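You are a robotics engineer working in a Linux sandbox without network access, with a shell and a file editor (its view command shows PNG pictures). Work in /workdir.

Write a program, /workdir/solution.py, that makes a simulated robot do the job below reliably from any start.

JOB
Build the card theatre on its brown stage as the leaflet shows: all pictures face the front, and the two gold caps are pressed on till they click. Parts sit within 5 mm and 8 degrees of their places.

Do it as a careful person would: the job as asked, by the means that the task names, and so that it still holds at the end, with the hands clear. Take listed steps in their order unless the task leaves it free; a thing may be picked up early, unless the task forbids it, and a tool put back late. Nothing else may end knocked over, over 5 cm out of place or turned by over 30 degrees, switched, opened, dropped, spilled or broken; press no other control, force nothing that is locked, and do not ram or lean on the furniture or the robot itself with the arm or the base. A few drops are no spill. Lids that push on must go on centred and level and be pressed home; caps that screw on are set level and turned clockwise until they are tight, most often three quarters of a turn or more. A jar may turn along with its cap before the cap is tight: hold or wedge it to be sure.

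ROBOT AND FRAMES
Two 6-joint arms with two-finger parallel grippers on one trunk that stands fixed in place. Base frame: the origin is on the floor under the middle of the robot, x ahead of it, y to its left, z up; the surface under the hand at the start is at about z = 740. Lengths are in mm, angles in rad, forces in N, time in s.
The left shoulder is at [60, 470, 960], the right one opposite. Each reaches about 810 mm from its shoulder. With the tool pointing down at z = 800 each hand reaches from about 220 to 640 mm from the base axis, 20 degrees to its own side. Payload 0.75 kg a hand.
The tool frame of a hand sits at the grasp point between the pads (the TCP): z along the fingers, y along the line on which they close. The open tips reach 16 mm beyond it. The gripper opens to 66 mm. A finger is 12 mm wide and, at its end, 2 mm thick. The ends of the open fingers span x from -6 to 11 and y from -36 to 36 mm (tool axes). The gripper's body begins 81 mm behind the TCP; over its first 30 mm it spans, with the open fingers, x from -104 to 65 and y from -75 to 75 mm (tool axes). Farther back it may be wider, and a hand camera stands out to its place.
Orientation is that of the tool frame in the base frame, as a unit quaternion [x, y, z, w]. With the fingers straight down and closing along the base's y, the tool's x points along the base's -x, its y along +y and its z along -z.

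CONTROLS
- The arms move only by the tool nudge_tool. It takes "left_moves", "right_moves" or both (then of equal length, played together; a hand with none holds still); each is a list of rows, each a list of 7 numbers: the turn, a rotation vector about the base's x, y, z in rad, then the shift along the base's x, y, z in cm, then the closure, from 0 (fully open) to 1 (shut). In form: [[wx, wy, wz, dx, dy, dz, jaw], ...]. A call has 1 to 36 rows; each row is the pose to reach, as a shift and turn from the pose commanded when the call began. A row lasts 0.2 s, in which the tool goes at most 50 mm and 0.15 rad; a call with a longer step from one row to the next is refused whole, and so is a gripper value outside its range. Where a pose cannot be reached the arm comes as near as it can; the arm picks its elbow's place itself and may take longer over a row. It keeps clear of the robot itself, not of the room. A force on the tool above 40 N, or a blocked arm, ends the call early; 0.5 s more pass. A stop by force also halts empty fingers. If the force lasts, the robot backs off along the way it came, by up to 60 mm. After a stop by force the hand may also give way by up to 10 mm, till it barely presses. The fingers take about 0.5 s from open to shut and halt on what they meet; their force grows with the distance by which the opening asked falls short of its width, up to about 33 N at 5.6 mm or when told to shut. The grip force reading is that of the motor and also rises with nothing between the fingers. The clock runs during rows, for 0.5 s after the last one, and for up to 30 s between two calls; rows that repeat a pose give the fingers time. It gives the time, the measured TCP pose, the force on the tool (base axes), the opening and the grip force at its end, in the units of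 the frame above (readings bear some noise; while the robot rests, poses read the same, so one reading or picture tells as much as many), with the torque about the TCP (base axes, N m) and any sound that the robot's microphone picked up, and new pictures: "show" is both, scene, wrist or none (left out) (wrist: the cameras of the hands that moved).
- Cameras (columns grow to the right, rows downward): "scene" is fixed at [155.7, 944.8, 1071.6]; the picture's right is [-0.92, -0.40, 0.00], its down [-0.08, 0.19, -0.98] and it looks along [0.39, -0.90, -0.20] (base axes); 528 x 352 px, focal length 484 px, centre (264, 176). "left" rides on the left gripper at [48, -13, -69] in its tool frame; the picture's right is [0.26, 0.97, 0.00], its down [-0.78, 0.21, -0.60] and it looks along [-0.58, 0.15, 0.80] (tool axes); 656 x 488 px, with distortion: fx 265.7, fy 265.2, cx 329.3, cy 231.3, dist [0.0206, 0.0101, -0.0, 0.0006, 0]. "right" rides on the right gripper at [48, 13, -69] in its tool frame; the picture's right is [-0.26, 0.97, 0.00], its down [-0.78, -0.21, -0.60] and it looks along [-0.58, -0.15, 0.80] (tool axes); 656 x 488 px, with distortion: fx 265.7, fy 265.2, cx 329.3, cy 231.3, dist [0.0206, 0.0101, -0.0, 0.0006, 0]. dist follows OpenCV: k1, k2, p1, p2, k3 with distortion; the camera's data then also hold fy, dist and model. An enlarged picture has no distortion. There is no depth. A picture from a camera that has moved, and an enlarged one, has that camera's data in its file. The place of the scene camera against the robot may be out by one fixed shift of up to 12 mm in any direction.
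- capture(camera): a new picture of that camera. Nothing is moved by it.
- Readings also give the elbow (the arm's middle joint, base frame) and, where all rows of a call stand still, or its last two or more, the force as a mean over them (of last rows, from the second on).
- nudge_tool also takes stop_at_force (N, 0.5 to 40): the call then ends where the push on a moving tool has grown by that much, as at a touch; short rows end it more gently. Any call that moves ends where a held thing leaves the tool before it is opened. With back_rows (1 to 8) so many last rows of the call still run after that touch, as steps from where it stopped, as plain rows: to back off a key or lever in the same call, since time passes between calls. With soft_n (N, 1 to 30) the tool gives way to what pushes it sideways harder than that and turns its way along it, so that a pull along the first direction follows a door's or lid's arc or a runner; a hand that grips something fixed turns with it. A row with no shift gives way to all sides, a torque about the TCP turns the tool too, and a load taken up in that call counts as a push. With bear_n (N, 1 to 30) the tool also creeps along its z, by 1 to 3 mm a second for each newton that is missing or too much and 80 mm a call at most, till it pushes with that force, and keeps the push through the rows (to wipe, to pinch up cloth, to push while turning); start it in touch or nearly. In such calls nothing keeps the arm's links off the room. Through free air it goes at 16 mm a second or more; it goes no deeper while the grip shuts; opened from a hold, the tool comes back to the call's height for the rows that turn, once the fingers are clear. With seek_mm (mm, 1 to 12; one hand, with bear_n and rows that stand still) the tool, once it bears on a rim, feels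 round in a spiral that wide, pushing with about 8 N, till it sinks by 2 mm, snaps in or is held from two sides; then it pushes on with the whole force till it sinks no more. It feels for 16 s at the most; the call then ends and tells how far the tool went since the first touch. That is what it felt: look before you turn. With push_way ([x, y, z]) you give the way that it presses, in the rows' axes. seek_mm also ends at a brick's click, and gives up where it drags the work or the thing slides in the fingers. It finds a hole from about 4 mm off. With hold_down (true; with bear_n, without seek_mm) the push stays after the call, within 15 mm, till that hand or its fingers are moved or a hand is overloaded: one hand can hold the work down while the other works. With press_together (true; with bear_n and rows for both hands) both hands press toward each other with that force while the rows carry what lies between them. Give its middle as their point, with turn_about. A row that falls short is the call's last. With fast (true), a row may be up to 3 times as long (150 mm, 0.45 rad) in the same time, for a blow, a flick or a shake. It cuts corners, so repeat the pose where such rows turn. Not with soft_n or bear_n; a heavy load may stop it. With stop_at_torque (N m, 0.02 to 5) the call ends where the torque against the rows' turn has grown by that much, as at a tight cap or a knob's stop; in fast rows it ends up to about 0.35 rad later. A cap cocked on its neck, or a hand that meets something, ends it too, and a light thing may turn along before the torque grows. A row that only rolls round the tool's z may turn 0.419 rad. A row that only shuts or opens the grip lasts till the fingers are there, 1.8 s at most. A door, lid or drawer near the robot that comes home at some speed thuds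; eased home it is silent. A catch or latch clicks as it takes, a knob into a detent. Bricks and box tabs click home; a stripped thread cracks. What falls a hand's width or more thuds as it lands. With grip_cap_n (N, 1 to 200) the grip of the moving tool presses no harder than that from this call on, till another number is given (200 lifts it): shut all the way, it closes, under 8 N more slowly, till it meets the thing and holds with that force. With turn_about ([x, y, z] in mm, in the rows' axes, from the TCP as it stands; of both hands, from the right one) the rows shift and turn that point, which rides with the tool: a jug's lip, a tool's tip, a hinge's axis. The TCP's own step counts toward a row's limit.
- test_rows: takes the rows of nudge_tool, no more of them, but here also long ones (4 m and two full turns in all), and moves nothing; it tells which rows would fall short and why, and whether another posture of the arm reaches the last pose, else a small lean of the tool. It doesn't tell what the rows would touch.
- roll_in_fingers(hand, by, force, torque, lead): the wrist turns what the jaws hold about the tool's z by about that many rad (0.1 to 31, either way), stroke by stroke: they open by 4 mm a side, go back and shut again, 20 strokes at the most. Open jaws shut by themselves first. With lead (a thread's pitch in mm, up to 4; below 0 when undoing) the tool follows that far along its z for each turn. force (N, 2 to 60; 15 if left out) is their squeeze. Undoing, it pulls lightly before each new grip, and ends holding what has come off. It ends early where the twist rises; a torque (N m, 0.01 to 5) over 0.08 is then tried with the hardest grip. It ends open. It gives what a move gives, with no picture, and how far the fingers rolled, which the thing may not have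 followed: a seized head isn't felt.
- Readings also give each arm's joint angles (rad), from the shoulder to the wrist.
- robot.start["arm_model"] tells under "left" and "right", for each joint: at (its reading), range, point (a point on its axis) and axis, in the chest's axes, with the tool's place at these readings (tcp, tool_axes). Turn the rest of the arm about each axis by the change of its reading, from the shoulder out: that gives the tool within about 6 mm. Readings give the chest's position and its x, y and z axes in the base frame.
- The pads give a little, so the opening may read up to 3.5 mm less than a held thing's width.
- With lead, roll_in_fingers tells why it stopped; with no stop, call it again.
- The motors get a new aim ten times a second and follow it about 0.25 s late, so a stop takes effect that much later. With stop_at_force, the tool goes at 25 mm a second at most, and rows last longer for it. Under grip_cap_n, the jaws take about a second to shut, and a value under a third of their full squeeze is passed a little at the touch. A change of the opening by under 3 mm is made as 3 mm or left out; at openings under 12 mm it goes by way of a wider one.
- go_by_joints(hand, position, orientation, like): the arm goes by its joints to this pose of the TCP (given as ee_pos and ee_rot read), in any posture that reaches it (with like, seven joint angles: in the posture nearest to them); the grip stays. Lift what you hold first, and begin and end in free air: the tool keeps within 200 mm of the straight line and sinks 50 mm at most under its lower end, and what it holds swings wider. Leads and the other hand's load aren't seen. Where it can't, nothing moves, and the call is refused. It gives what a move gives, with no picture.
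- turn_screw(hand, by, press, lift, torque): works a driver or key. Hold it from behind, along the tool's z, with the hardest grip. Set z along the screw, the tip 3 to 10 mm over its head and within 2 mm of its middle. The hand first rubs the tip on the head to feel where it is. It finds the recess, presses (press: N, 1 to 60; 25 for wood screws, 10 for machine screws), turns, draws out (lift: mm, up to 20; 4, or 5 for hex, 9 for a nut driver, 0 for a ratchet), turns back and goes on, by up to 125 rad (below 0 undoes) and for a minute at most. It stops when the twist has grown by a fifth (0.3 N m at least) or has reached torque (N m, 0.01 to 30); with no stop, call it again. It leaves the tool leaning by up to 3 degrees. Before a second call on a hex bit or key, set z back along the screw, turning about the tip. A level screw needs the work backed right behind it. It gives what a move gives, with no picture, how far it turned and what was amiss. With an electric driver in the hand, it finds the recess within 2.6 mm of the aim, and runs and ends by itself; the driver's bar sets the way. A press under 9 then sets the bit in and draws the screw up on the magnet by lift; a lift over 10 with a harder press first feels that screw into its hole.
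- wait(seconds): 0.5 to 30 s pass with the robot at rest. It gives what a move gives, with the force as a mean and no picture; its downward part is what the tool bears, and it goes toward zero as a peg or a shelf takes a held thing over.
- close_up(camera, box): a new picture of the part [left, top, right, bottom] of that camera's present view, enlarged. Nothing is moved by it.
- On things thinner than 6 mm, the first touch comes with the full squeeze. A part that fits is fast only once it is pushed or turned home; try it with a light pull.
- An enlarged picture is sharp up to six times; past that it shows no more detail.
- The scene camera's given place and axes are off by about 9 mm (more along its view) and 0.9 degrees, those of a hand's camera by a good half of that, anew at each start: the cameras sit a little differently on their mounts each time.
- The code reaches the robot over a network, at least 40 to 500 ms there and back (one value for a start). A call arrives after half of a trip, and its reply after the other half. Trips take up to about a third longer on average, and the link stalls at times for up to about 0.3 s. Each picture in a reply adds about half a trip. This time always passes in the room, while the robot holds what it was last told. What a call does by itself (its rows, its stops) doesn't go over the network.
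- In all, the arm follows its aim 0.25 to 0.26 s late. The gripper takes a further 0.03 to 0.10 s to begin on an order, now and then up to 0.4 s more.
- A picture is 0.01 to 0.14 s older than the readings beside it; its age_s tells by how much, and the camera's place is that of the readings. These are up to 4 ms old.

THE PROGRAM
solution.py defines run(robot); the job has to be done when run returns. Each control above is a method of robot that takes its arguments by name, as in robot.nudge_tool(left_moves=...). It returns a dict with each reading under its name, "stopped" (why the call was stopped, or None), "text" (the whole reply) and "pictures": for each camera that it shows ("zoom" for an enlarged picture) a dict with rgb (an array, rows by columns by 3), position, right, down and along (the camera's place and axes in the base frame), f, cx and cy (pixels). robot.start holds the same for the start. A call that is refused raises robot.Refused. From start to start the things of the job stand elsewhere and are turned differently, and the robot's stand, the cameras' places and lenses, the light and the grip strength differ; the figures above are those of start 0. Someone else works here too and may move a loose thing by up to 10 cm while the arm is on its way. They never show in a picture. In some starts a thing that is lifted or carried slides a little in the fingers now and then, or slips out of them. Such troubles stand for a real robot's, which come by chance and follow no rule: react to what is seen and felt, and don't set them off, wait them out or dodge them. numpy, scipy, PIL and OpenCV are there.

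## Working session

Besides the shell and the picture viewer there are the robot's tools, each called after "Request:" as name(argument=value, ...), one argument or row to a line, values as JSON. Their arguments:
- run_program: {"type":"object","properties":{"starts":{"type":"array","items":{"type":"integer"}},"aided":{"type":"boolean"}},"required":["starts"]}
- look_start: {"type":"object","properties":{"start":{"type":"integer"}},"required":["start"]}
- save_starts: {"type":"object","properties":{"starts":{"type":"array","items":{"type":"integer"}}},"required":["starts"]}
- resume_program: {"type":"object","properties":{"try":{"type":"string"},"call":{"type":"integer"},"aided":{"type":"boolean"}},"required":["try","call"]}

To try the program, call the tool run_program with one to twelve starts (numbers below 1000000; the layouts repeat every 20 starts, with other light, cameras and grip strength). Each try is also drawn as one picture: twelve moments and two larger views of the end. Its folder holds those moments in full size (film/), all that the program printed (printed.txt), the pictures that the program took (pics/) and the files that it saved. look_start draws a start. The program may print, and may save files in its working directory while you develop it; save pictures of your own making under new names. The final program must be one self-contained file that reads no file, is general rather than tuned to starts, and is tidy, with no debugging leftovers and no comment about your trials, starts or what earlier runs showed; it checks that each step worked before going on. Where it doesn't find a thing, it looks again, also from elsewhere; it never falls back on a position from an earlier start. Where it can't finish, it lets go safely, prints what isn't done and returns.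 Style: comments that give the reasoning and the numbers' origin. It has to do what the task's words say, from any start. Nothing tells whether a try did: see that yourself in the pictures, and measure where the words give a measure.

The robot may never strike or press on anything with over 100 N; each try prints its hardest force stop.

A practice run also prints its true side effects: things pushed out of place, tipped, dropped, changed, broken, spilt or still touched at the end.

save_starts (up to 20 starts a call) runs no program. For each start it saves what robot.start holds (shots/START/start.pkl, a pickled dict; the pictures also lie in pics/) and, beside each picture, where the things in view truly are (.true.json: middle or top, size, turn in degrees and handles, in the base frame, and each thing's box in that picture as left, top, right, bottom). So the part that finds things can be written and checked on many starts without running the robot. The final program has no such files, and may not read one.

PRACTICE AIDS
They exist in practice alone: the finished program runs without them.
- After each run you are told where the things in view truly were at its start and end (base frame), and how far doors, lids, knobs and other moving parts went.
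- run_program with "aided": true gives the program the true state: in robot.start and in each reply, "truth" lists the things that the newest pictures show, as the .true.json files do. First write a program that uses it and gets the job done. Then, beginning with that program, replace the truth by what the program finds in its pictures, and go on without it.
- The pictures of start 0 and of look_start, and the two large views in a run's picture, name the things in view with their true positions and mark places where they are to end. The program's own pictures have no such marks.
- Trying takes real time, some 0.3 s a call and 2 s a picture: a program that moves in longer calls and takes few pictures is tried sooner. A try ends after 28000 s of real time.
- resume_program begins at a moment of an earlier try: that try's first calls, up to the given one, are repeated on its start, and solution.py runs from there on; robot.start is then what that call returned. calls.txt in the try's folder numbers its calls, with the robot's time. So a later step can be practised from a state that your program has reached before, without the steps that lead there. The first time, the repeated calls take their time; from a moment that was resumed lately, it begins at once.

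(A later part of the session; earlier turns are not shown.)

```bash
cd /workdir && cat src/60_job.py
```

```text
# ----------------------------------------------------------------------------------------------
# The job
# ----------------------------------------------------------------------------------------------

class Job(Scene):

    def persist(self, step, *arguments):
        """Do a step, and after a setback try it again in another way."""
        for attempts_left in range(4, -1, -1):
            try:
                step(*arguments)
                self.retrying = False
                return
            except (Setback, self.robot.Refused) as trouble:
                if not attempts_left:
                    raise
                print(f"Trying again: {trouble}")
                self.retrying = True
                self.recover()

    def build(self, part):
        hand = next((hand for hand in self.hands if hand.load is part), None)
        # A setback may have come after the part went in.
        if not hand and part.pose is not None and part.in_place(part.pose):
            return self.check(part, min(self.hands, key=lambda hand: hand.stretch(part.goal)))
        hand = hand or self.fetch(part)
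        if isinstance(part, Cap):
            self.press_on(hand)
            self.check(part, hand)
        else:
            self.slide_in(self.carry(hand))
            self.check(part, hand.other)

    # ---- taking

    def fetch(self, part):
        """Get a part into the hand that is to put it in, and return that hand."""
        if isinstance(part, Cap):
            self.find_cap(part)
        elif part.pose is None:
            self.find_cards()
        if part.pose is None:
            raise Setback(f"the {part.name} isn't to be seen")
        holds = plan(self, part)
        self.take(holds[0])
        if len(holds) > 1:
            self.pass_over(*holds)
        return holds[-1].hand

    def take(self, hold):
        hand, part = hold.hand, hold.part
        self.make_way(hand, hold.taking)
        hand.jaw = 0
        self.travel(hand, self.outlook(hold))
        self.look(hand)
        views = [self.picture(hand, apply(part.pose, part.points))]
        fit = self.fit_standing(part, part.pose, views) if isinstance(part, Card) else self.fit_cap(part.pose, views)
        if fit.share < 0.5:
            part.pose = None
            raise Setback(f"the {part.name} is no longer where it was")
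        part.pose, hand.jaw = fit.pose, 1 - hold.opening / OPENING
        self.reach_down(hand, shifted(hold.taking, apply(part.pose, hold.pinch) - apply(hold.taking, PINCH)))
        self.grasp(hand, part)
        # The far end may lag behind in the slot.
        self.rise(hand, SLOT_DEPTH + 10 + hand.doubt * np.abs(part.points[:, 1] - hold.pinch[1]).max())
        hand.grip = part.between_fingers(hand.grip)

    def outlook(self, hold):
        """A pose close to the grip from which the hand sees the part; a card shows its picture only to the front."""
        hand, part = hold.hand, hold.part
        if isinstance(part, Cap):
            return self.clear_above(hand, shifted(hold.taking, 30 * EZ), 14)
        for skew in (30, 20, 10, 0):
            for up in (0, 15, 30):
                T = part.pose @ hold.grip @ SKEWING[hand.sign][skew] @ pose(-(40 + 30 * self.whim()) * EZ)
                T = hand.drawn_in(shifted(T, (2 * skew - 65, 0, up)))
                if self.room(hand, T, hand.other.balls()) > 14:
                    return T
        return self.viewpoint(hand, part, part.pose, [hand.other.balls()])

    def reach_down(self, hand, T):
        above = self.clear_above(hand, shifted(T, 12 * EZ), 9)
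        self.travel(hand, above)
        hand.settle_at(above, 2)
        hand.go_straight(shifted(T, 2 * EZ), 5)
        hand.settle_at(T, 1)

    def grasp(self, hand, part):
        hand.open_to(0)
        if hand.gap < 0.4 * part.thickness:
            raise Setback(f"the {hand.side} hand missed the {part.name}")
        hand.load, hand.grip, hand.doubt = part, inv(hand.tool) @ part.pose, 0.15

    def rise(self, hand, mm):
        hand.go_straight(hand.drawn_in(shifted(hand.tool, mm * EZ)))

    def withdraw(self, hand):
        hand.go_straight(self.clear_above(hand, hand.tool, 9))

    def pass_over(self, giving, taking):
        """Pass a card from hand to hand, upright and in front of the chest."""
        part, giver, taker = giving.part, giving.hand, taking.hand
        T = inv(self.calibration.kit_pose()) @ pose((400, 0, MAT_HEIGHT + 130))
        self.stand_aside(taker)
        self.travel(giver, self.clear_above(giver, T @ inv(giver.grip), 30))
        self.watch(taker, part, giver.tool @ giver.grip, [giver.tool])
        self.measure(giver)
        taker.jaw = 1 - (part.opening + 6) / OPENING
        back = pose(-(25 + np.ptp(part.points[:, 2]) / 10 - part.outside(taking.pinch)) * EZ)
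        self.travel(taker, giver.tool @ giver.grip @ taking.grip @ back)
        taker.settle_at(giver.tool @ giver.grip @ taking.grip @ back, 2)
        taker.go_straight(giver.tool @ giver.grip @ taking.grip, 5)
        taker.settle_at(giver.tool @ giver.grip @ taking.grip, 1)
        part.pose = giver.tool @ giver.grip
        self.grasp(taker, part)
        giver.open_to(part.opening + 6)
        giver.load = None
        giver.go_straight(giver.tool @ pose(-50 * EZ))
        self.stand_aside(giver)

    # ---- putting in

    def watch(self, viewer, part, T, tools):
        """Send the free hand to where it sees a part at the pose T, clear of the other one at these poses."""
        self.travel(viewer, self.viewpoint(viewer, part, T, [viewer.other.balls(tool) for tool in tools]))
        viewer.open_to(OPENING)
        view = self.look(viewer)
        self.track_stage(view)
        return view

    def sways(self, view):
        """How far toward the back the tops of the two walls stand."""
        walls = [part for part in self.parts if isinstance(part, Wall)]
        for wall in walls:
            fit = self.fit_standing(wall, wall.goal, [view])
            if fit.share > 0.5:
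                wall.pose = fit.pose
        return [apply(wall.pose, (WALL_HEIGHT - NOTCH_DEPTH) * EZ)[0] - wall.goal[0, 3] for wall in walls]

    def note_sway(self, part, view):
        part.sway = (np.max if isinstance(part, Rail) else np.mean)(self.sways(view))

    def measure(self, hand, closely=False):
        """See how the part lies in the fingers, and return its pose. closely: also from the hand's own camera."""
        part = hand.load
        hand.rest_a_moment()
        points = apply(hand.tool @ hand.grip, part.points)
        views = [self.picture(hand.other, np.r_[points, points - 10 * EZ])] + ([self.picture(hand)] if closely else [])
        for view in views:
            self.locate(view.hand, view)
        fit = self.fit_held(hand, views[:1])
        if fit.share < 0.5:
            raise Setback(f"the {part.name} isn't to be seen in the fingers")
        hand.grip, hand.doubt = inv(hand.tool) @ fit.pose, 0.0
        return fit.pose

    def carry(self, hand):
        """Bring a hand's part to a few mm above its place, under the other hand's eye."""
        part = hand.load
        hold = Hold(self, hand, part, inv(hand.grip))
        self.make_way(hand, hold.placing)
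        self.travel(hand, self.clear_above(hand, hold.tool_for(25), 10))
        view = self.watch(hand.other, part, part.above_goal(3, hold.lean), [hold.placing, hand.tool])
        if isinstance(part, RoofCard):
            self.note_sway(part, view)
        self.measure(hand)
        hold = Hold(self, hand, part, inv(hand.grip))
        above = self.clear_above(hand, hold.tool_for(16), 8)
        self.travel(hand, above)
        hand.settle_at(above, 2)
        hand.go_straight(hold.tool_for(7), 5)
        self.measure(hand, True)
        return hold

    def lower(self, hold, depth):
        """Line the part up with its place and sink it in. Returns whether it went in, going by the readings.

        A slot's mouth is narrower than the arm can hit. So a part lands 2 mm short of it and is drawn across it
        under a light push (the arm gives 2 mm to a newton), first away from the shoulder, the way that the push
        alone would make it slide. A card that is wedged would lift the stage, so that is never drawn back.
        """
        hand, part = hold.hand, hold.part
        across = unit(hand.to_wrist(hand.tool) * [1, 1, 0]) if isinstance(part, Cap) else part.slotted * EX
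        landing = -2 * across + part.slotted * hand.sign * 0.7 * EY

        def off():
            return part.off_mouth(hand.tool @ hand.grip)

        def at(shift, height):
            return shifted(hold.tool_for(height), shift)

        hand.steer(at(landing, 3), lambda: (np.abs(off() - landing - 3 * EZ) < (*part.play, 2)).all(), 10)
        hand.move([at(landing, height) for height in (2.5, -1, -3, -5.5)])
        way = [landing * 2 / 3, landing / 3] + [out * across for out in (0, 0.7, 1.4, 2.1, 2.8)]
        way += [] if hold.wedged else way[-2::-1]
        if not hand.creep([at(shift, -5.5) for shift in way], lambda: off()[:, 2].max() < -min(0.55 * depth, 3)):
            return False
        if not hold.wedged:
            hand.steer(hold.tool_for(-depth), lambda: -0.7 < off()[:, 2].mean() + depth < min(0.3 * depth, 2), 3)
        return True

    @staticmethod
    def gather_walls(hand, rail):
        """Where the walls lean differently, a rail takes only the one that leans less far forward. It draws that
        one forward, and slides over the other, till they lean alike and the second notch drops home."""
        start = hand.tool

        def sway():
            return (hand.tool @ hand.grip)[0, 3] - rail.goal[0, 3]

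        hand.creep([shifted(start, (-x, 0, -7)) for x in np.arange(1, sway() + Wall.SWAY + 4)],
                   lambda: sway() < -Wall.SWAY - 0.5)
        rail.sway = sway()

    def slide_in(self, hold):
        hand, part = hold.hand, hold.part
        depth = part.sinks(hold.lean)
        enough = NOTCH_DEPTH + 2 if isinstance(part, Rail) else 1.4 if hold.wedged else depth / 2
        for _ in range(6):
            self.lower(hold, depth)
            off = part.off_mouth(self.measure(hand, True))
            if isinstance(part, Rail) and -enough < off[:, 2].max() < -part.bevel:
                self.gather_walls(hand, part)
                off = part.off_mouth(self.measure(hand, True))
            if off[:, 2].max() < -enough and np.abs(off[:, 0]).max() < 2 * part.play[0] + 1:
                break
            self.rise(hand, 7 - off[:, 2].min())
            if isinstance(part, RoofCard):
                self.note_sway(part, self.look(hand.other))
            self.measure(hand, True)
        else:
            raise Setback(f"the {part.name} doesn't go in")
        hand.load, part.pose = None, part.above_goal(-part.entry)
        hand.relax()
        if hold.wedged:
            self.let_upright(hold)
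        else:
            hand.open_to(part.opening)
        self.withdraw(hand)

    @staticmethod
    def let_upright(hold):
        """With its foot in the slot, a card drops in once it is free and leans by less than about 12 degrees.

        The front finger brings it to 9 degrees and no farther, for it may have dropped out from between the fingers.
        """
        hand, start = hold.hand, hold.hand.tool
        gap = 5 + 0.12 * hold.pinch[2] + 10 * hold.lean
        x, _, z = apply(inv(hold.part.above_goal(0)) @ start, PINCH - np.sign(start[0, 1]) * gap / 2 * EY)
        to_go = -hold.part.thickness / 2 - z * np.tan(9 * DEG) - x
        hand.open_to(gap)
        if to_go > 0:
            hand.move(line_to(start, hand.swung_in(shifted(start, to_go * EX)), 2, 0.02))

    def press_on(self, hand):
        """Set a cap on its peg and press harder and harder until it clicks.

        A firm push beside the hole would turn it between the fingertips, so it first has to sink under a light one.
        """
        cap, taken_at = hand.load, hand.load.pose @ inv(hand.grip)
        hold = Hold(self, hand, cap, inv(hand.grip))
        self.make_way(hand, hold.placing)
        self.travel(hand, self.clear_above(hand, hold.tool_for(16), 8))
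        for _ in range(6):
            hand.go_straight(hold.tool_for(5), 5)
            view = self.look(hand)
            self.track_stage(view)
            fit = self.fit_cap(hand.tool @ cap.between_fingers(hand.grip), [view], (1, 1, 0.6))
            if fit.share > 0.5:
                hand.grip = inv(hand.tool) @ fit.pose
            if self.lower(hold, 4):
                start = hand.tool
                for force in (18, 24, 30):
                    hand.send([hand.aim] * 10, bear_n=force, push_way=[0, 0, -1])
                    clicked = "snap" in hand.heard() or "click" in hand.heard()
                    hand.set_aim()
                    if clicked:
                        hand.open_to(cap.opening)
                        hand.load, cap.pose = None, cap.goal
                        return self.rise(hand, 35)
                    if np.linalg.norm(step_between(start, hand.tool)[:2]) > 5:
                        break
                break
        # Back on the mat it stands level again.
        self.rise(hand, 25)
        self.reach_down(hand, shifted(taken_at, EZ))
        hand.open_to(cap.opening)
        hand.load = None
        raise Setback(f"the {cap.name} doesn't click")

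    def check(self, part, viewer):
        """See that a part is in its place. If it doesn't seem so, look again from elsewhere."""
        seen = None
        for again in range(3):
            if again:
                self.retrying = True
                self.stand_aside(viewer.other)
                self.watch(viewer, part, part.pose, [viewer.other.tool])
            views = [self.look(viewer, apply(part.pose, part.points))]
            fit = self.fit_built(part, views) if isinstance(part, Card) else self.fit_cap(part.goal, views, (0.5, 0.5, 3))
            if fit.share > 0.6 and fit.found > 15:
                seen = fit.pose
                if part.in_place(seen):
                    part.pose, part.built = seen, True
                    return
        part.pose = seen
        raise Setback(f"the {part.name} isn't in its place")

    def straighten_roof(self):
        """Leaning walls shift the roof by 6 mm. Within 2 mm of upright they stand by themselves."""
        arch = next(part for part in self.parts if part.name == "arch")
        holds = [Hold(self, hand, arch, *grip) for hand in self.hands for grip in arch.grips(hand.sign)]
        hold = next(by_cost([h for h in holds if h.pinch[2] > WALL_HEIGHT - 20], Hold.cost_to_take))[1]
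        hand, viewer = hold.hand, hold.hand.other
        upright = shifted(hold.taking, apply(arch.goal, hold.pinch) - apply(hold.taking, PINCH))
        self.make_way(hand, upright)
        hand.jaw = 1 - 24 / OPENING
        self.travel(hand, self.clear_above(hand, shifted(upright, 30 * EZ), 14))
        view = self.watch(viewer, arch, arch.goal, [upright, hand.tool])
        for _ in range(5):
            if abs(self.sways(view)[1]) < 2.5:
                return
            self.reach_down(hand, upright)
            hand.open_to(3.5)
            for _ in range(4):
                sway = self.sways(self.look(viewer))[1]
                if abs(sway) < 0.9:
                    break
                hand.settle_at(shifted(hand.tool, -sway * EX), 0.6)
            hand.open_to(24)
            hand.go_straight(self.clear_above(hand, shifted(upright, 30 * EZ), 14))
            view = self.look(viewer)
        raise Setback("the roof doesn't stay straight")

    def recover(self):
        """After a setback: take stock of what the hands hold, and get them into free air."""
        for hand in self.hands:
            hand.rest_a_moment()
            hand.set_aim()
            if hand.load and hand.gap < 0.4 * hand.load.thickness:
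                hand.load.pose, hand.load = None, None
            if not hand.load:
                hand.open_to(min(max(hand.gap, Card.opening), OPENING), grip_cap_n=200)
            with contextlib.suppress(Setback):
                self.withdraw(hand)
```

```bash
cd /workdir && cat src/10_geometry.py src/20_kit.py
```

```text
import contextlib
import copy
import functools
import heapq

import cv2
import numpy as np
from scipy import ndimage
from scipy.spatial.distance import cdist
from scipy.spatial.transform import Rotation

DEG = np.pi / 180
EX, EY, EZ = np.eye(3)


# ----------------------------------------------------------------------------------------------
# Rigid motions: 4 x 4 matrices, lengths in mm
# ----------------------------------------------------------------------------------------------

def unit(v):
    v = np.asarray(v, float)
    return v / np.maximum(np.linalg.norm(v, axis=-1, keepdims=True), 1e-12)


def rot(vector):
    return cv2.Rodrigues(np.asarray(vector, float))[0]


def rotvec(matrix):
    return Rotation.from_matrix(matrix).as_rotvec()


def pose(position=(0, 0, 0), rotation=None):
    T = np.eye(4)
    T[:3, 3] = position
    if rotation is not None:
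        T[:3, :3] = rotation
    return T


def inv(T):
    return pose(-T[:3, :3].T @ T[:3, 3], T[:3, :3].T)


def apply(T, points):
    return np.asarray(points, float) @ T[:3, :3].T + T[:3, 3]


def moved(T, step):
    """T shifted by step[:3] and turned about its own origin by step[3:], both in outer axes."""
    return pose(T[:3, 3] + step[:3], rot(step[3:]) @ T[:3, :3])


def step_between(A, B):
    """The step for which moved(A, step) is B."""
    return np.r_[B[:3, 3] - A[:3, 3], rotvec(B[:3, :3] @ A[:3, :3].T)]


def shifted(T, shift):
    return pose(T[:3, 3] + shift, T[:3, :3])


def turn_about(point, vector):
    R = rot(vector)
    return pose(point - R @ point, R)


def firmness_about(T, frame, mm, degrees):
    """The inverse covariance of a step of T that shifts along and turns about a frame's axes by about so much."""
    R, J = frame[:3, :3], np.zeros((6, 6))
    J[:3, :3], J[3:, 3:], J[:3, 3:] = R, R, np.cross(R.T, T[:3, 3] - frame[:3, 3]).T
    return np.linalg.inv(J @ np.diag(np.r_[mm, np.multiply(degrees, DEG)] ** 2) @ J.T)


# ----------------------------------------------------------------------------------------------
# The arm's kinematics. The lengths are those of robot.start["arm_model"] with all joints at zero.
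# ----------------------------------------------------------------------------------------------

UPPER_ARM = np.array([59.56, 0, 300.0])
UPPER_LENGTH = np.linalg.norm(UPPER_ARM)
STRAIGHT_ELBOW = np.arctan2(UPPER_ARM[0], UPPER_ARM[2])
FOREARM = 300.0
WRIST_TO_TCP = 199.74
FINGERS_DOWN = np.diag([-1.0, 1, -1])


def rot_y(a):
    c, s = np.cos(a), np.sin(a)
    return np.array([[c, 0, s], [0, 1, 0], [-s, 0, c]])


def rot_z(a):
    c, s = np.cos(a), np.sin(a)
    return np.array([[c, -s, 0], [s, c, 0], [0, 0, 1]])


def arm_points(shoulder, q):
    """Elbow, wrist and tool pose for six joint angles."""
    R = rot_z(q[0]) @ rot_y(q[1])
    elbow = shoulder + R @ UPPER_ARM
    R = R @ rot_y(q[2])
    wrist = elbow + FOREARM * R[:, 2]
    R = R @ rot_z(q[3]) @ rot_y(q[4]) @ rot_z(q[5])
    return elbow, wrist, pose(wrist + WRIST_TO_TCP * R[:, 2], R)


def forward(shoulder, q):
    return arm_points(shoulder, q)[2]


def inverse(shoulder, T):
    """Joint angles with the elbow up; beyond the arm's reach, those of the straight arm."""
    w = T[:3, 3] - WRIST_TO_TCP * T[:3, 2] - shoulder
    bend = np.arccos(np.clip((w @ w - UPPER_LENGTH ** 2 - FOREARM ** 2) / (2 * UPPER_LENGTH * FOREARM), -1, 1))
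    upper = np.arctan2(np.hypot(w[0], w[1]), w[2]) - np.arctan2(FOREARM * np.sin(bend),
                                                                UPPER_LENGTH + FOREARM * np.cos(bend))
    waist = np.arctan2(w[1], w[0])
    M = (rot_z(waist) @ rot_y(upper + bend)).T @ T[:3, :3]
    return np.array([waist, upper - STRAIGHT_ELBOW, bend + STRAIGHT_ELBOW, np.arctan2(M[1, 2], M[0, 2]),
                     np.arccos(np.clip(M[2, 2], -1, 1)), np.arctan2(M[2, 1], -M[2, 0])])


# ----------------------------------------------------------------------------------------------
# The kit. Its frame has the origin in the middle of the mat's top, x toward the stage's back, y to
# the left and z up. All sizes are measured in pictures against the mat's 50 mm grid.
# ----------------------------------------------------------------------------------------------

MAT, GRID, PINE, WALNUT, SHADE = (135, 145, 152), (235, 238, 235), (245, 220, 160), (160, 115, 75), (45, 30, 20)
BOARD_DEPTH, BOARD_THICKNESS = 330.0, 16.0
MAT_HEIGHT = 740 + BOARD_THICKNESS
STAGE_TOP, APRON_TOP, RACK_TOP = 18.8, 10.0, 18.0
STAGE_ROWS = -33.0 + 21 * np.arange(7)
GRID_X, GRID_Y = -0.2 + 49.62 * np.arange(-3, 4), 49.85 * np.arange(-7.5, 8)
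RACK_ROWS = -110.0 + 55 * np.arange(5)
# Solid blocks as (x from, x to, y from, y to, top): stage, apron, two racks and the stage's four cleats.
STAGE = (-45, 104.4, -109.4, 109.4, STAGE_TOP)
APRON = (-75, -45, -110, 110, APRON_TOP)
RACKS = [(-124, 124, 157, 387, RACK_TOP), (-124, 124, -387, -157, RACK_TOP)]
CLEATS = [(-83, -76, -17, 17, 9), (106, 113, -17, 17, 9), (-2, 32, 111, 118, 9), (-2, 32, -118, -111, 9)]
BLOCKS = [STAGE, APRON] + RACKS + CLEATS
PEG = (-60.0, 35.0, 18.0)
# A slot is flanked by two stripes of colour: row, middle, length, colour.
MARKS = [(0, 80, 30, (245, 80, 70)), (0, -80, 30, (245, 80, 70)), (1, 0, 100, (105, 175, 250)),
         (2, -30, 16, (200, 240, 110)), (2, 22, 20, (255, 230, 100)), (3, 58, 34, (120, 220, 90)),
         (3, -58, 34, (120, 220, 90)), (4, 0, 80, (80, 235, 215)), (5, -58, 22, (255, 165, 90)),
         (5, -8, 28, (250, 250, 250)), (5, 50, 22, (255, 180, 225)), (6, 0, 160, (220, 240, 252))]
STRIPE = (2.7, 6.5)
SEAM = 2.15


class Edges:
    """Points on edges that a camera can find.

    point, along: where the edge is and its direction; inward: toward the side that has the colour
    inner; outer: the other side's colour (NaN if it can be anything); width: 0 for a step, else the
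    width of a line of the colour inner; face, hidden: normals of faces that have to look toward and away
    from the camera for the edge to appear so (0 for none).
    """
    FIELDS = ("point", "along", "inward", "inner", "outer", "width", "face", "hidden")

    def __init__(self, parts):
        for i, name in enumerate(self.FIELDS):
            setattr(self, name, np.concatenate([part[i] for part in parts]))

    @staticmethod
    def line(a, b, inward, inner, outer=None, width=0.0, face=(0, 0, 0), hidden=(0, 0, 0), spacing=2.5, trim=0.7):
        a, b = np.asarray(a, float), np.asarray(b, float)
        length = np.linalg.norm(b - a)
        n = max(1, int((length - 2 * trim) / spacing))
        at = trim + (length - 2 * trim) * (np.arange(n) + 0.5) / n
        outer = [np.nan] * 3 if outer is None else outer
        rest = [np.tile(np.asarray(v, float), (n, 1)) for v in (unit(b - a), inward, inner, outer, face, hidden)]
        return [a + at[:, None] * unit(b - a), *rest[:4], np.full(n, width), *rest[4:]]

    def pick(self, which):
        return Edges([[getattr(self, name)[which] for name in self.FIELDS]])


def kit_edges():
    line, parts = Edges.line, []
    for x in GRID_X:
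        parts.append(line((x, -385, 0), (x, 385, 0), EX, GRID, MAT, 1.0, spacing=4))
    for y in GRID_Y:
        parts.append(line((-155, y, 0), (155, y, 0), EY, GRID, MAT, 1.0))
    for row, y, length, colour in MARKS:
        x, y0, y1, z = STAGE_ROWS[row], y - length / 2, y + length / 2, STAGE_TOP
        for s in (-1, 1):
            near, far = x + s * STRIPE[0], x + s * STRIPE[1]
            parts.append(line((far, y0, z), (far, y1, z), -s * EX, colour, WALNUT))
            parts.append(line((near, y0, z), (near, y1, z), s * EX, colour, SHADE, spacing=5))
            parts.append(line((near, y0, z), (far, y0, z), EY, colour, WALNUT, spacing=0.8, trim=1.0))
            parts.append(line((near, y1, z), (far, y1, z), -EY, colour, WALNUT, spacing=0.8, trim=1.0))
    for row, x in enumerate(STAGE_ROWS):
        ends = [-110] + sorted(y + s * (n / 2 + 3) for r, y, n, _ in MARKS if r == row for s in (-1, 1)) + [110]
        for y0, y1 in zip(ends[::2], ends[1::2]):
            for s in (-SEAM, SEAM):
                parts.append(line((x + s, y0, STAGE_TOP), (x + s, y1, STAGE_TOP), EX, SHADE, WALNUT, 0.6, spacing=6))
    for block in [STAGE, APRON] + RACKS:
        x0, x1, y0, y1, z = block
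        wood = PINE if block in RACKS else WALNUT
        for a, b, out in (((x0, y0), (x0, y1), -EX), ((x1, y0), (x1, y1), EX),
                          ((x0, y0), (x1, y0), -EY), ((x0, y1), (x1, y1), EY)):
            if a[0] == b[0] == STAGE[0]:
                continue
            parts.append(line((*a, z), (*b, z), -out, wood, MAT, hidden=out))
            parts.append(line((*a, z), (*b, z), -out, wood, np.multiply(wood, 0.6), face=out))
    for x0, x1, y0, y1, z in RACKS:
        for x in RACK_ROWS:
            for s in (-SEAM, SEAM):
                parts.append(line((x + s, y0, z), (x + s, y1, z), EX, (190, 150, 80), PINE, 0.6, spacing=5))
    return Edges(parts)


def kit_colours():
    """Points on the kit's upper faces with their colours, for finding it roughly."""
    points, colours = [], []
    for x in np.arange(-152, 160, 16.0):
        for y in np.arange(-216, 220, 16.0):
            under = [b for b in BLOCKS if b[0] < x < b[1] and b[2] < y < b[3]]
            if not any(abs(x - STAGE_ROWS[r]) < 8 and abs(y - m) < n / 2 + 2 for r, m, n, _ in MARKS):
                points.append((x, y, under[0][4] if under else 0))
                colours.append(MAT if not under else WALNUT if under[0] in (STAGE, APRON) else PINE)
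    for row, middle, length, colour in MARKS:
        for y in np.linspace(3 - length / 2, length / 2 - 3, int(length / 8) + 1):
            for s in (-1, 1):
                points.append((STAGE_ROWS[row] + s * np.mean(STRIPE), middle + y, STAGE_TOP))
                colours.append(0.7 * np.array(colour) + 0.3 * np.array(WALNUT))
    return np.array(points), np.array(colours, float)


KIT_EDGES = kit_edges()
ON_STAGE = (np.abs(KIT_EDGES.point[:, 1]) < RACKS[0][2] - 1) & (KIT_EDGES.point[:, 2] > 1)
KIT_POINTS, KIT_COLOURS = kit_colours()

# The finger, measured from its outline at three openings: its end lies 16 mm beyond the TCP, spans x from
# -1.4 to 8.6 mm and is 1.6 mm thick; the slopes are per mm behind the end. The pads meet at their ends.
OPENING, FINGER_END = 66.0, 16.0
PINCH = np.array([3.6, 0, FINGER_END])
PAD_SLOPE = 0.0914


def finger_corner(side, gap, near, outside, back):
    """A corner of one finger's cross-section, so far back from its end, in the tool frame."""
    x = 8.57 + 0.214 * back if near else -1.4 - 0.3415 * back
    y = gap / 2 + (1.62 + 0.405 * back if outside else PAD_SLOPE * back)
    return np.array([x, side * y, FINGER_END - back])


def finger_edges(gap):
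    parts, dark, light = [], (30, 30, 30), (190, 180, 160)
    for s in (-1, 1):
        middle = np.mean([finger_corner(s, gap, n, o, b) for n in (0, 1) for o in (0, 1) for b in (0, 12)], 0)
        for a, b in (((1, 1, 3), (1, 1, 38)), ((0, 0, 2), (0, 0, 38)), ((0, 0, 0), (1, 0, 0))):
            a, b = finger_corner(s, gap, *a), finger_corner(s, gap, *b)
            inward = middle - a - unit(b - a) * ((middle - a) @ unit(b - a))
            parts.append(Edges.line(a, b, unit(inward), dark, light, spacing=1.0))
    return Edges(parts)
```

```bash
cd /workdir && cat src/25_parts.py
```

```text
# ----------------------------------------------------------------------------------------------
# The parts. A card's frame has the origin in the middle of its lower edge and the kit's axes when
# the card stands upright with its picture to the front. Outlines are (to the right, up) in mm.
# ----------------------------------------------------------------------------------------------

def oval(u, v, half_width, half_height=None, corners=16, phase=0.0):
    a = 2 * np.pi * (np.arange(corners) + phase) / corners
    return np.c_[u + half_width * np.cos(a), v + (half_height or half_width) * np.sin(a)]


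def mirrored(*right_half, u=0.0):
    """The outline whose right half is given from the bottom up."""
    half = np.array(right_half, float)
    return np.r_[half, (half * [-1, 1])[half[:, 0] > 0][::-1]] + [u, 0]


def notch(u, top, depth, mouth=4):
    """A V-mouthed notch in a top edge, from right to left."""
    side = [(4.6, top), (1.3, top - mouth), (1.3, top - depth)]
    return [(u + du, v) for du, v in side] + [(u - du, v) for du, v in side[::-1]]


def heel(u):
    """The chamfered lower right corner of a card."""
    return [(u - 2, 0), (u, 3)]


class Part:
    """pose: where it was last seen, in the kit's frame; goal: its place; entry: how far it sinks in there.

    ends: the two ends of the edge that it rests on; play: how far off they may be, across and along that edge,
    when it is lowered (about half of what its place's bevels take in); sway: how far that place has shifted
    toward the back because the walls lean.
    """
    pose, built, sway, bevel, slotted = None, False, 0.0, 1.5, False
    leeway = (3.5, 3.5, 2.5)
    # Up to this lean a card goes all the way into its slot.
    UPRIGHT = 3 * DEG

    def __init__(self, name, goal, entry, ends):
        self.name, self.goal, self.on_stage, self.entry = name, goal, goal, entry
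        self.ends = np.array([ends, np.multiply(ends, [1, -1, 1])], float)
        self.seat = self.ends.mean(0)

    def above_goal(self, height, lean=0.0):
        """Its pose with the seat that high above the mouth of its place, leaning toward its picture's side."""
        return shifted(self.goal, (self.sway, 0, self.entry + height)) @ turn_about(self.seat, -lean * EY)

    def sinks(self, lean):
        """How deep it is lowered before it is let go. Below its bevel, a slot is 0.6 mm wider than a card."""
        return min(self.entry - 1.5, self.bevel + 0.6 / max(lean, 1e-3))

    def between_fingers(self, T):
        """The pose in the tool frame that shut fingers give it, if they found it at T."""
        return shifted(T, -apply(T, self.middle)[1] * EY)

    def off_mouth(self, T):
        """For both ends at the pose T: how far across, along and above the mouth of its place they are."""
        return apply(inv(self.above_goal(0)) @ T, self.ends) - self.ends

    def in_place(self, T):
        """The job allows 5 mm and 8 degrees; the rest is a margin for the error of a fit."""
        off = apply(T, self.middle) - apply(self.goal, self.middle)
        return (np.abs(off) < self.leeway).all() and np.linalg.norm(step_between(self.goal, T)[3:]) < 7 * DEG


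class Card(Part):
    """A 2 mm card, given as coloured polygons (counter-clockwise) that are painted in their order."""
    PIXELS_PER_MM = 4
    thickness, opening, most_lean, play, slotted = 2.0, 15.0, 40 * DEG, (0.9, 1.5), True

    def __init__(self, name, goal, entry, shapes, ends=None):
        shapes = [(colour, np.asarray(outline, float)) for colour, outline in shapes]
        corners = np.concatenate([outline for _, outline in shapes])
        self.low, self.high = corners.min(0) - 30, corners.max(0) + 30
        self.middle = np.array([0, 0, corners[:, 1].max() / 2])
        self.foot = np.abs(corners[corners[:, 1] < 8, 0]).max()
        super().__init__(name, goal, entry, ends or (0, self.foot - 2, 0))
        layers = np.zeros(self._cell(self.high)[::-1] + 1, np.uint8)
        for i, (_, outline) in enumerate(shapes):
            cv2.fillPoly(layers, [self._cell(outline).astype(np.int32)], i + 1)
        self.field = (ndimage.distance_transform_edt(layers == 0) - ndimage.distance_transform_edt(layers))
        self.field /= self.PIXELS_PER_MM
        colours = np.array([[np.nan] * 3] + [colour for colour, _ in shapes])
        lines = []
        for colour, outline in shapes:
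            outline = np.c_[-np.ones(len(outline)), -outline[:, 0], outline[:, 1]]
            for a, b in zip(outline, np.roll(outline, -1, 0)):
                lines.append(Edges.line(a, b, unit(np.cross(b - a, EX)), colour, spacing=1.2, trim=0.4))
        edges = Edges(lines)
        inner, edges.outer = (colours[self._look_up(layers, edges.point + s * edges.inward)] for s in (0.55, -0.55))
        self.front = edges.pick((inner == edges.inner).all(1) & (inner != edges.outer).any(1))
        self.rim = self.front.pick(np.isnan(self.front.outer[:, 0]))
        self.points = self.rim.point[np.unique(self.rim.point // 6, axis=0, return_index=True)[1]] * [0, 1, 1]
        self.radius = np.linalg.norm(self.points - self.middle, axis=1).max()

    def _cell(self, flat):
        return np.round((np.clip(flat, self.low, self.high) - self.low) * self.PIXELS_PER_MM).astype(int)

    def _look_up(self, table, points):
        cell = self._cell(points[..., 1:] * [-1, 1])
        return table[cell[..., 1], cell[..., 0]]

    def outside(self, points):
        """How far outside the outline points lie, seen from the front; below 0 inside."""
        flat = points[..., 1:] * [-1, 1]
        return self._look_up(self.field, points) + np.linalg.norm(flat - np.clip(flat, self.low, self.high), axis=-1)

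    def distance(self, points):
        return np.hypot(np.maximum(self.outside(points), 0), np.maximum(np.abs(points[..., 0]) - 1, 0))

    def between_fingers(self, T):
        sine = np.cross(T[:3, 0], EY) * np.sign(T[1, 0])
        return super().between_fingers(turn_about(PINCH, unit(sine) * np.arcsin(np.linalg.norm(sine))) @ T)

    def hides(self, eye, points):
        hidden = np.zeros(len(points), bool)
        for x in (-2, 0, 2):
            share = (x - points[:, 0]) / (eye[0] - points[:, 0] + 1e-9)
            hidden |= (share > 0) & (share < 1) & (self.outside(points + share[:, None] * (eye - points)) < 1.5)
        return hidden

    def edges(self, eye):
        edges = self.front.pick(unit(eye - self.front.point)[:, 0] < -0.04)
        # The cut edge is pale. Where it shows beside a pale picture, the outline is that of the card's back.
        merged = np.isnan(edges.outer[:, 0]) & (edges.inner[:, 1] > 200) & (edges.inner[:, 0] > edges.inner[:, 2])
        edges.point[merged & (((eye - edges.point) * edges.inward).sum(1) < 0), 0] = 1
        return edges

    def grips(self, sign):
        """Tool poses in the card's frame that pinch it flat, with the camera on the lower side, and their costs."""
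        depths = np.arange(-150.0, 150)
        # The part of the fingers that presses, with a margin for missing the aim.
        pad = np.array([(x, 0, z) for x in (-7, -4, 0, 4, 7) for z in (2, -1, -4, -7, -10)])
        for tilt in np.arange(0, 81, 8) * DEG:
            R = rot(-sign * tilt * EX) @ rot_z(-sign * 90 * DEG) @ FINGERS_DOWN
            for aside in np.arange(-120, 121, 3 if self.radius < 60 else 6):
                line = self.middle + aside * R[:, 0] + depths[:, None] * R[:, 2]
                inside = np.flatnonzero(self.outside(line) < 0)
                for pinch in line[inside[0] + np.array([7, 11, 16, 23])] if len(inside) else ():
                    bare = (self.outside(pinch + pad @ R.T) > 0).mean()
                    # Far from the middle, friction in a slot would turn the card in the fingers.
                    if bare < 0.4:
                        yield pose(pinch - R @ PINCH, R), 3 * bare + 0.5 * (pinch[1] / 50) ** 2


class Wall(Card):
    """A card that carries the roof. Walls and roof may sway until they are straightened at the end."""
    leeway = (10, 3.5, 2.5)
    # How far its slot lets its notches sway to either side.
    SWAY = 6.5


class RoofCard(Card):
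    play, bevel, slotted, leeway = (1.5, 1.5), 4.0, False, Wall.leeway


class Rail(RoofCard):
    most_lean = Part.UPRIGHT


class Bunting(RoofCard):
    """It hangs by its ears, so it rights itself."""
    most_lean = 20 * DEG


class Cap(Part):
    """A domed cap; its frame has the origin in the middle of its open end."""
    GOLD = (190, 140, 40)
    # Radius and height along its side.
    PROFILE = np.array([(9, 0), (9, 4), (9, 8), (9, 11), (7.6, 14.5), (5, 17), (0, 18)], float)
    middle, radius, foot, thickness = np.array([0, 0, 9.0]), 13.0, 4.0, 18.0
    opening, most_lean, play = 36.0, 0.0, (0.6, 0.6)
    points = np.r_[np.c_[oval(0, 0, 9), np.zeros(16)], [(0, 0, 18)]]

    def distance(self, points):
        return np.hypot(np.maximum(np.hypot(points[..., 0], points[..., 1]) - 9, 0),
                        np.maximum(np.abs(points[..., 2] - 9) - 9, 0))

    def hides(self, eye, points):
        way = unit(eye - points)
        along = np.maximum(((self.middle - points) * way).sum(1), 0)
        return np.linalg.norm(points + along[:, None] * way - self.middle, axis=1) < self.radius

    def edges(self, eye):
        """Its outline as seen from the eye: the convex hull of rings round it."""
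        rings = np.concatenate([np.c_[oval(0, 0, r, corners=48), np.full(48, z)] for r, z in self.PROFILE])
        sight = unit(self.middle - eye)
        across = np.linalg.svd(sight[None])[2][1:]
        flat = (rings - eye) @ across.T / ((rings - eye) @ sight)[:, None]
        hull = rings[cv2.convexHull(1000 * flat.astype(np.float32), returnPoints=False).ravel()]
        lines = []
        for a, b in zip(hull, np.roll(hull, -1, 0)):
            inward = np.cross(b - a, unit(a - eye))
            if np.linalg.norm(inward) > 0.3:
                lines.append(Edges.line(a, b, unit(inward) * np.sign(inward @ (self.middle - a)), self.GOLD,
                                        spacing=1.0, trim=0))
        return Edges(lines)

    def grips(self, sign):
        for turn in np.arange(-45, 91, 15) * DEG:
            for tilt in np.arange(0, 49, 4) * DEG:
                R = rot_z(-sign * turn) @ rot_y(-tilt) @ FINGERS_DOWN
                yield pose(9 * EZ - R @ (PINCH - 4 * EZ), R), 0.3 * abs(turn - 15 * DEG)


SLOT_DEPTH, NOTCH_DEPTH, EAR_NOTCH, WALL_HEIGHT, RAIL_HEIGHT, EAR_HEIGHT = 14.0, 9.0, 7.0, 135.0, 27.0, 24.0
# From the roof's middle to the walls and to the rails.
WALL_X, RAIL_Y = 63.0, 78.0


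def waves(colour, count, top):
    middles = 20 * np.arange(count)[::-1] - 10 * (count - 1)
    crest = ((10, -5.6), (8, -2.7), (3.1, -0.5), (-3.1, -0.5), (-8, -2.7))
    outline = mirrored(*heel(10 * count), *[(u + du, top + dv) for u in middles for du, dv in crest if u + du >= 0])
    foam = mirrored((0, -5.4), (4, -5.8), (7.9, -7.8), (7, -5.6), (4, -3.8), (0, -3.2))
    return [(colour, outline)] + [((225, 235, 230), foam + (u, top)) for u in middles]


def duck():
    outline = [(-10, 3), (-8, 0), *heel(10), (10, 29.3), (15.8, 34.6), (15.8, 41), (13.2, 43.8), (15.7, 44.7),
               (19.1, 49), (19.1, 54.5), (15.7, 59), (10.6, 60.6), (5.6, 59), (2.4, 54.5), (2.4, 48.3), (0, 48.7),
               (-10, 46.8), (-13.6, 43.7), (-22, 50), (-16, 38), (-16, 34.6), (-10, 29.3)]
    return [((240, 185, 30), outline), ((245, 120, 35), [(19.1, 48.5), (26.5, 49.8), (19.1, 54)]),
            ((205, 140, 20), oval(-2, 38, 9, 5))]


def frog():
    green = (70, 135, 50)
    return ([(green, mirrored(*heel(8), (8, 28.4), (14.2, 34.5), (14.2, 42), (9, 47.5), (0, 50.2))),
             ((175, 200, 120), oval(0, 34, 7, 5))]
            + [(colour, oval(u, 50.2, r, corners=n, phase=0.5)) for u in (-7, 7)
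               for colour, r, n in ((green, 5, 8), ((215, 215, 200), 3.6, 16), ((35, 32, 25), 1.8, 12))])


def boat():
    return [((210, 208, 192), mirrored(*heel(14), (14, 49.5), (0, 74))),
            ((190, 50, 40), mirrored((14, 36), (24, 49.5)))]


def reeds():
    stalks = ((-11, 68.7), (0, 60.7), (11, 53))
    outline = [(-17, 3), (-15, 0), *heel(17), (17, 50), (15, 59), (11, 63.5), (7, 59), (5.5, 50), (4, 67), (0, 71.3),
               (-4, 67), (-5.5, 53), (-7, 75), (-11, 79.3), (-15, 75), (-17, 52)]
    return ([((75, 140, 55), outline)] + [((50, 80, 35), mirrored((0.7, 4), (0.7, v), u=u)) for u, v in stalks]
            + [((125, 80, 45), oval(u, v, 3, 8)) for u, v in stalks])


def tree(crown, dots):
    return ([((135, 85, 48), mirrored(*heel(11), (11, 60))), (crown, oval(0, 74, 22, corners=12, phase=0.5)),
             (crown, mirrored((0, 51), (6, 51.8), (11, 53.8), (11, 60)))]
            + [(dots, oval(u, v, 2.9)) for u, v in oval(0, 74, 13, corners=6, phase=0.287)])


def backdrop():
    top = [(100, WALL_HEIGHT)] + notch(RAIL_Y, WALL_HEIGHT, NOTCH_DEPTH)
    return [((185, 220, 238), mirrored((100, 40), *top)),
            ((120, 185, 70), [(-100, 40), (100, 40), (100, 55), (80, 59.6), (60, 61), (40, 59.6), (22, 56), (11, 52),
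                              (0, 58.7), (-25, 66.8), (-50, 69.4), (-75, 66.8), (-100, 58.7)]),
            ((60, 135, 190), mirrored(*heel(80), (80, 15.3), (100, 15.3), (100, 40)))]


def arch():
    return ([((225, 55, 45), mirrored((0, 100), (40, 100), (65, 70), (65, 3), (67, 0), *heel(95), (95, 15.3),
                                      (100, 15.3), (100, WALL_HEIGHT), *notch(RAIL_Y, WALL_HEIGHT, NOTCH_DEPTH))),
             ((250, 200, 70), mirrored((100, 108), (100, 111)))]
            + [((250, 200, 70), oval(u, 120, 3)) for u in range(-60, 61, 15)])


def rail():
    under = [(u, -v) for u, v in notch(WALL_X, 0, NOTCH_DEPTH, 5)[::-1]]
    return [((125, 82, 48), mirrored(*under, (78, 0), (78, RAIL_HEIGHT), *notch(21, RAIL_HEIGHT, EAR_NOTCH)))]


def bunting(colour, flags):
    return ([(colour, mirrored(*heel(75), (75, EAR_HEIGHT), (90, EAR_HEIGHT), (90, 38)))]
            + [(flags, mirrored((0, 4), (7, 22), u=u)) for u in range(-63, 64, 18)])


def leaflet():
    """The parts in the order of the leaflet's steps, with their places."""
    floor = STAGE_TOP - SLOT_DEPTH
    rails = floor + WALL_HEIGHT - 2 * NOTCH_DEPTH

    def slotted(name, row, y, shapes, kind=Card):
        return kind(name, pose((STAGE_ROWS[row], y, floor)), SLOT_DEPTH, shapes)

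    def hung(name, row, shapes):
        goal = pose((STAGE_ROWS[row], 0, rails + RAIL_HEIGHT - EAR_NOTCH - EAR_HEIGHT))
        return Bunting(name, goal, EAR_NOTCH, shapes, (0, RAIL_Y, EAR_HEIGHT))

    def roof(name, s):
        goal = pose((STAGE_ROWS[3], s * RAIL_Y, rails), rot_z(s * 90 * DEG))
        return Rail(name, goal, 2 * NOTCH_DEPTH, rail(), (0, WALL_X, 0))

    def cap(name, s):
        return Cap(name, pose((PEG[0], s * PEG[1], APRON_TOP)), PEG[2] - APRON_TOP, (0, 0, 0))

    return [cap("right cap", -1), cap("left cap", 1),
            slotted("blue waves", 1, 0, waves((50, 110, 190), 5, 30)),
            slotted("teal waves", 4, 0, waves((50, 160, 140), 4, 38)),
            slotted("boat", 5, -8, boat()), slotted("frog", 2, -30, frog()), slotted("duck", 2, 22, duck()),
            slotted("left reeds", 3, 58, reeds()), slotted("right reeds", 3, -58, reeds()),
            slotted("autumn tree", 5, -58, tree((245, 125, 40), (220, 55, 45))),
            slotted("blossom tree", 5, 50, tree((245, 160, 185), (250, 250, 245))),
            slotted("backdrop", 6, 0, backdrop(), Wall), slotted("arch", 0, 0, arch(), Wall),
            roof("right rail", -1), roof("left rail", 1),
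            hung("purple bunting", 4, bunting((140, 80, 155), (235, 170, 30))),
            hung("cream bunting", 2, bunting((235, 220, 165), (205, 50, 40)))]
```

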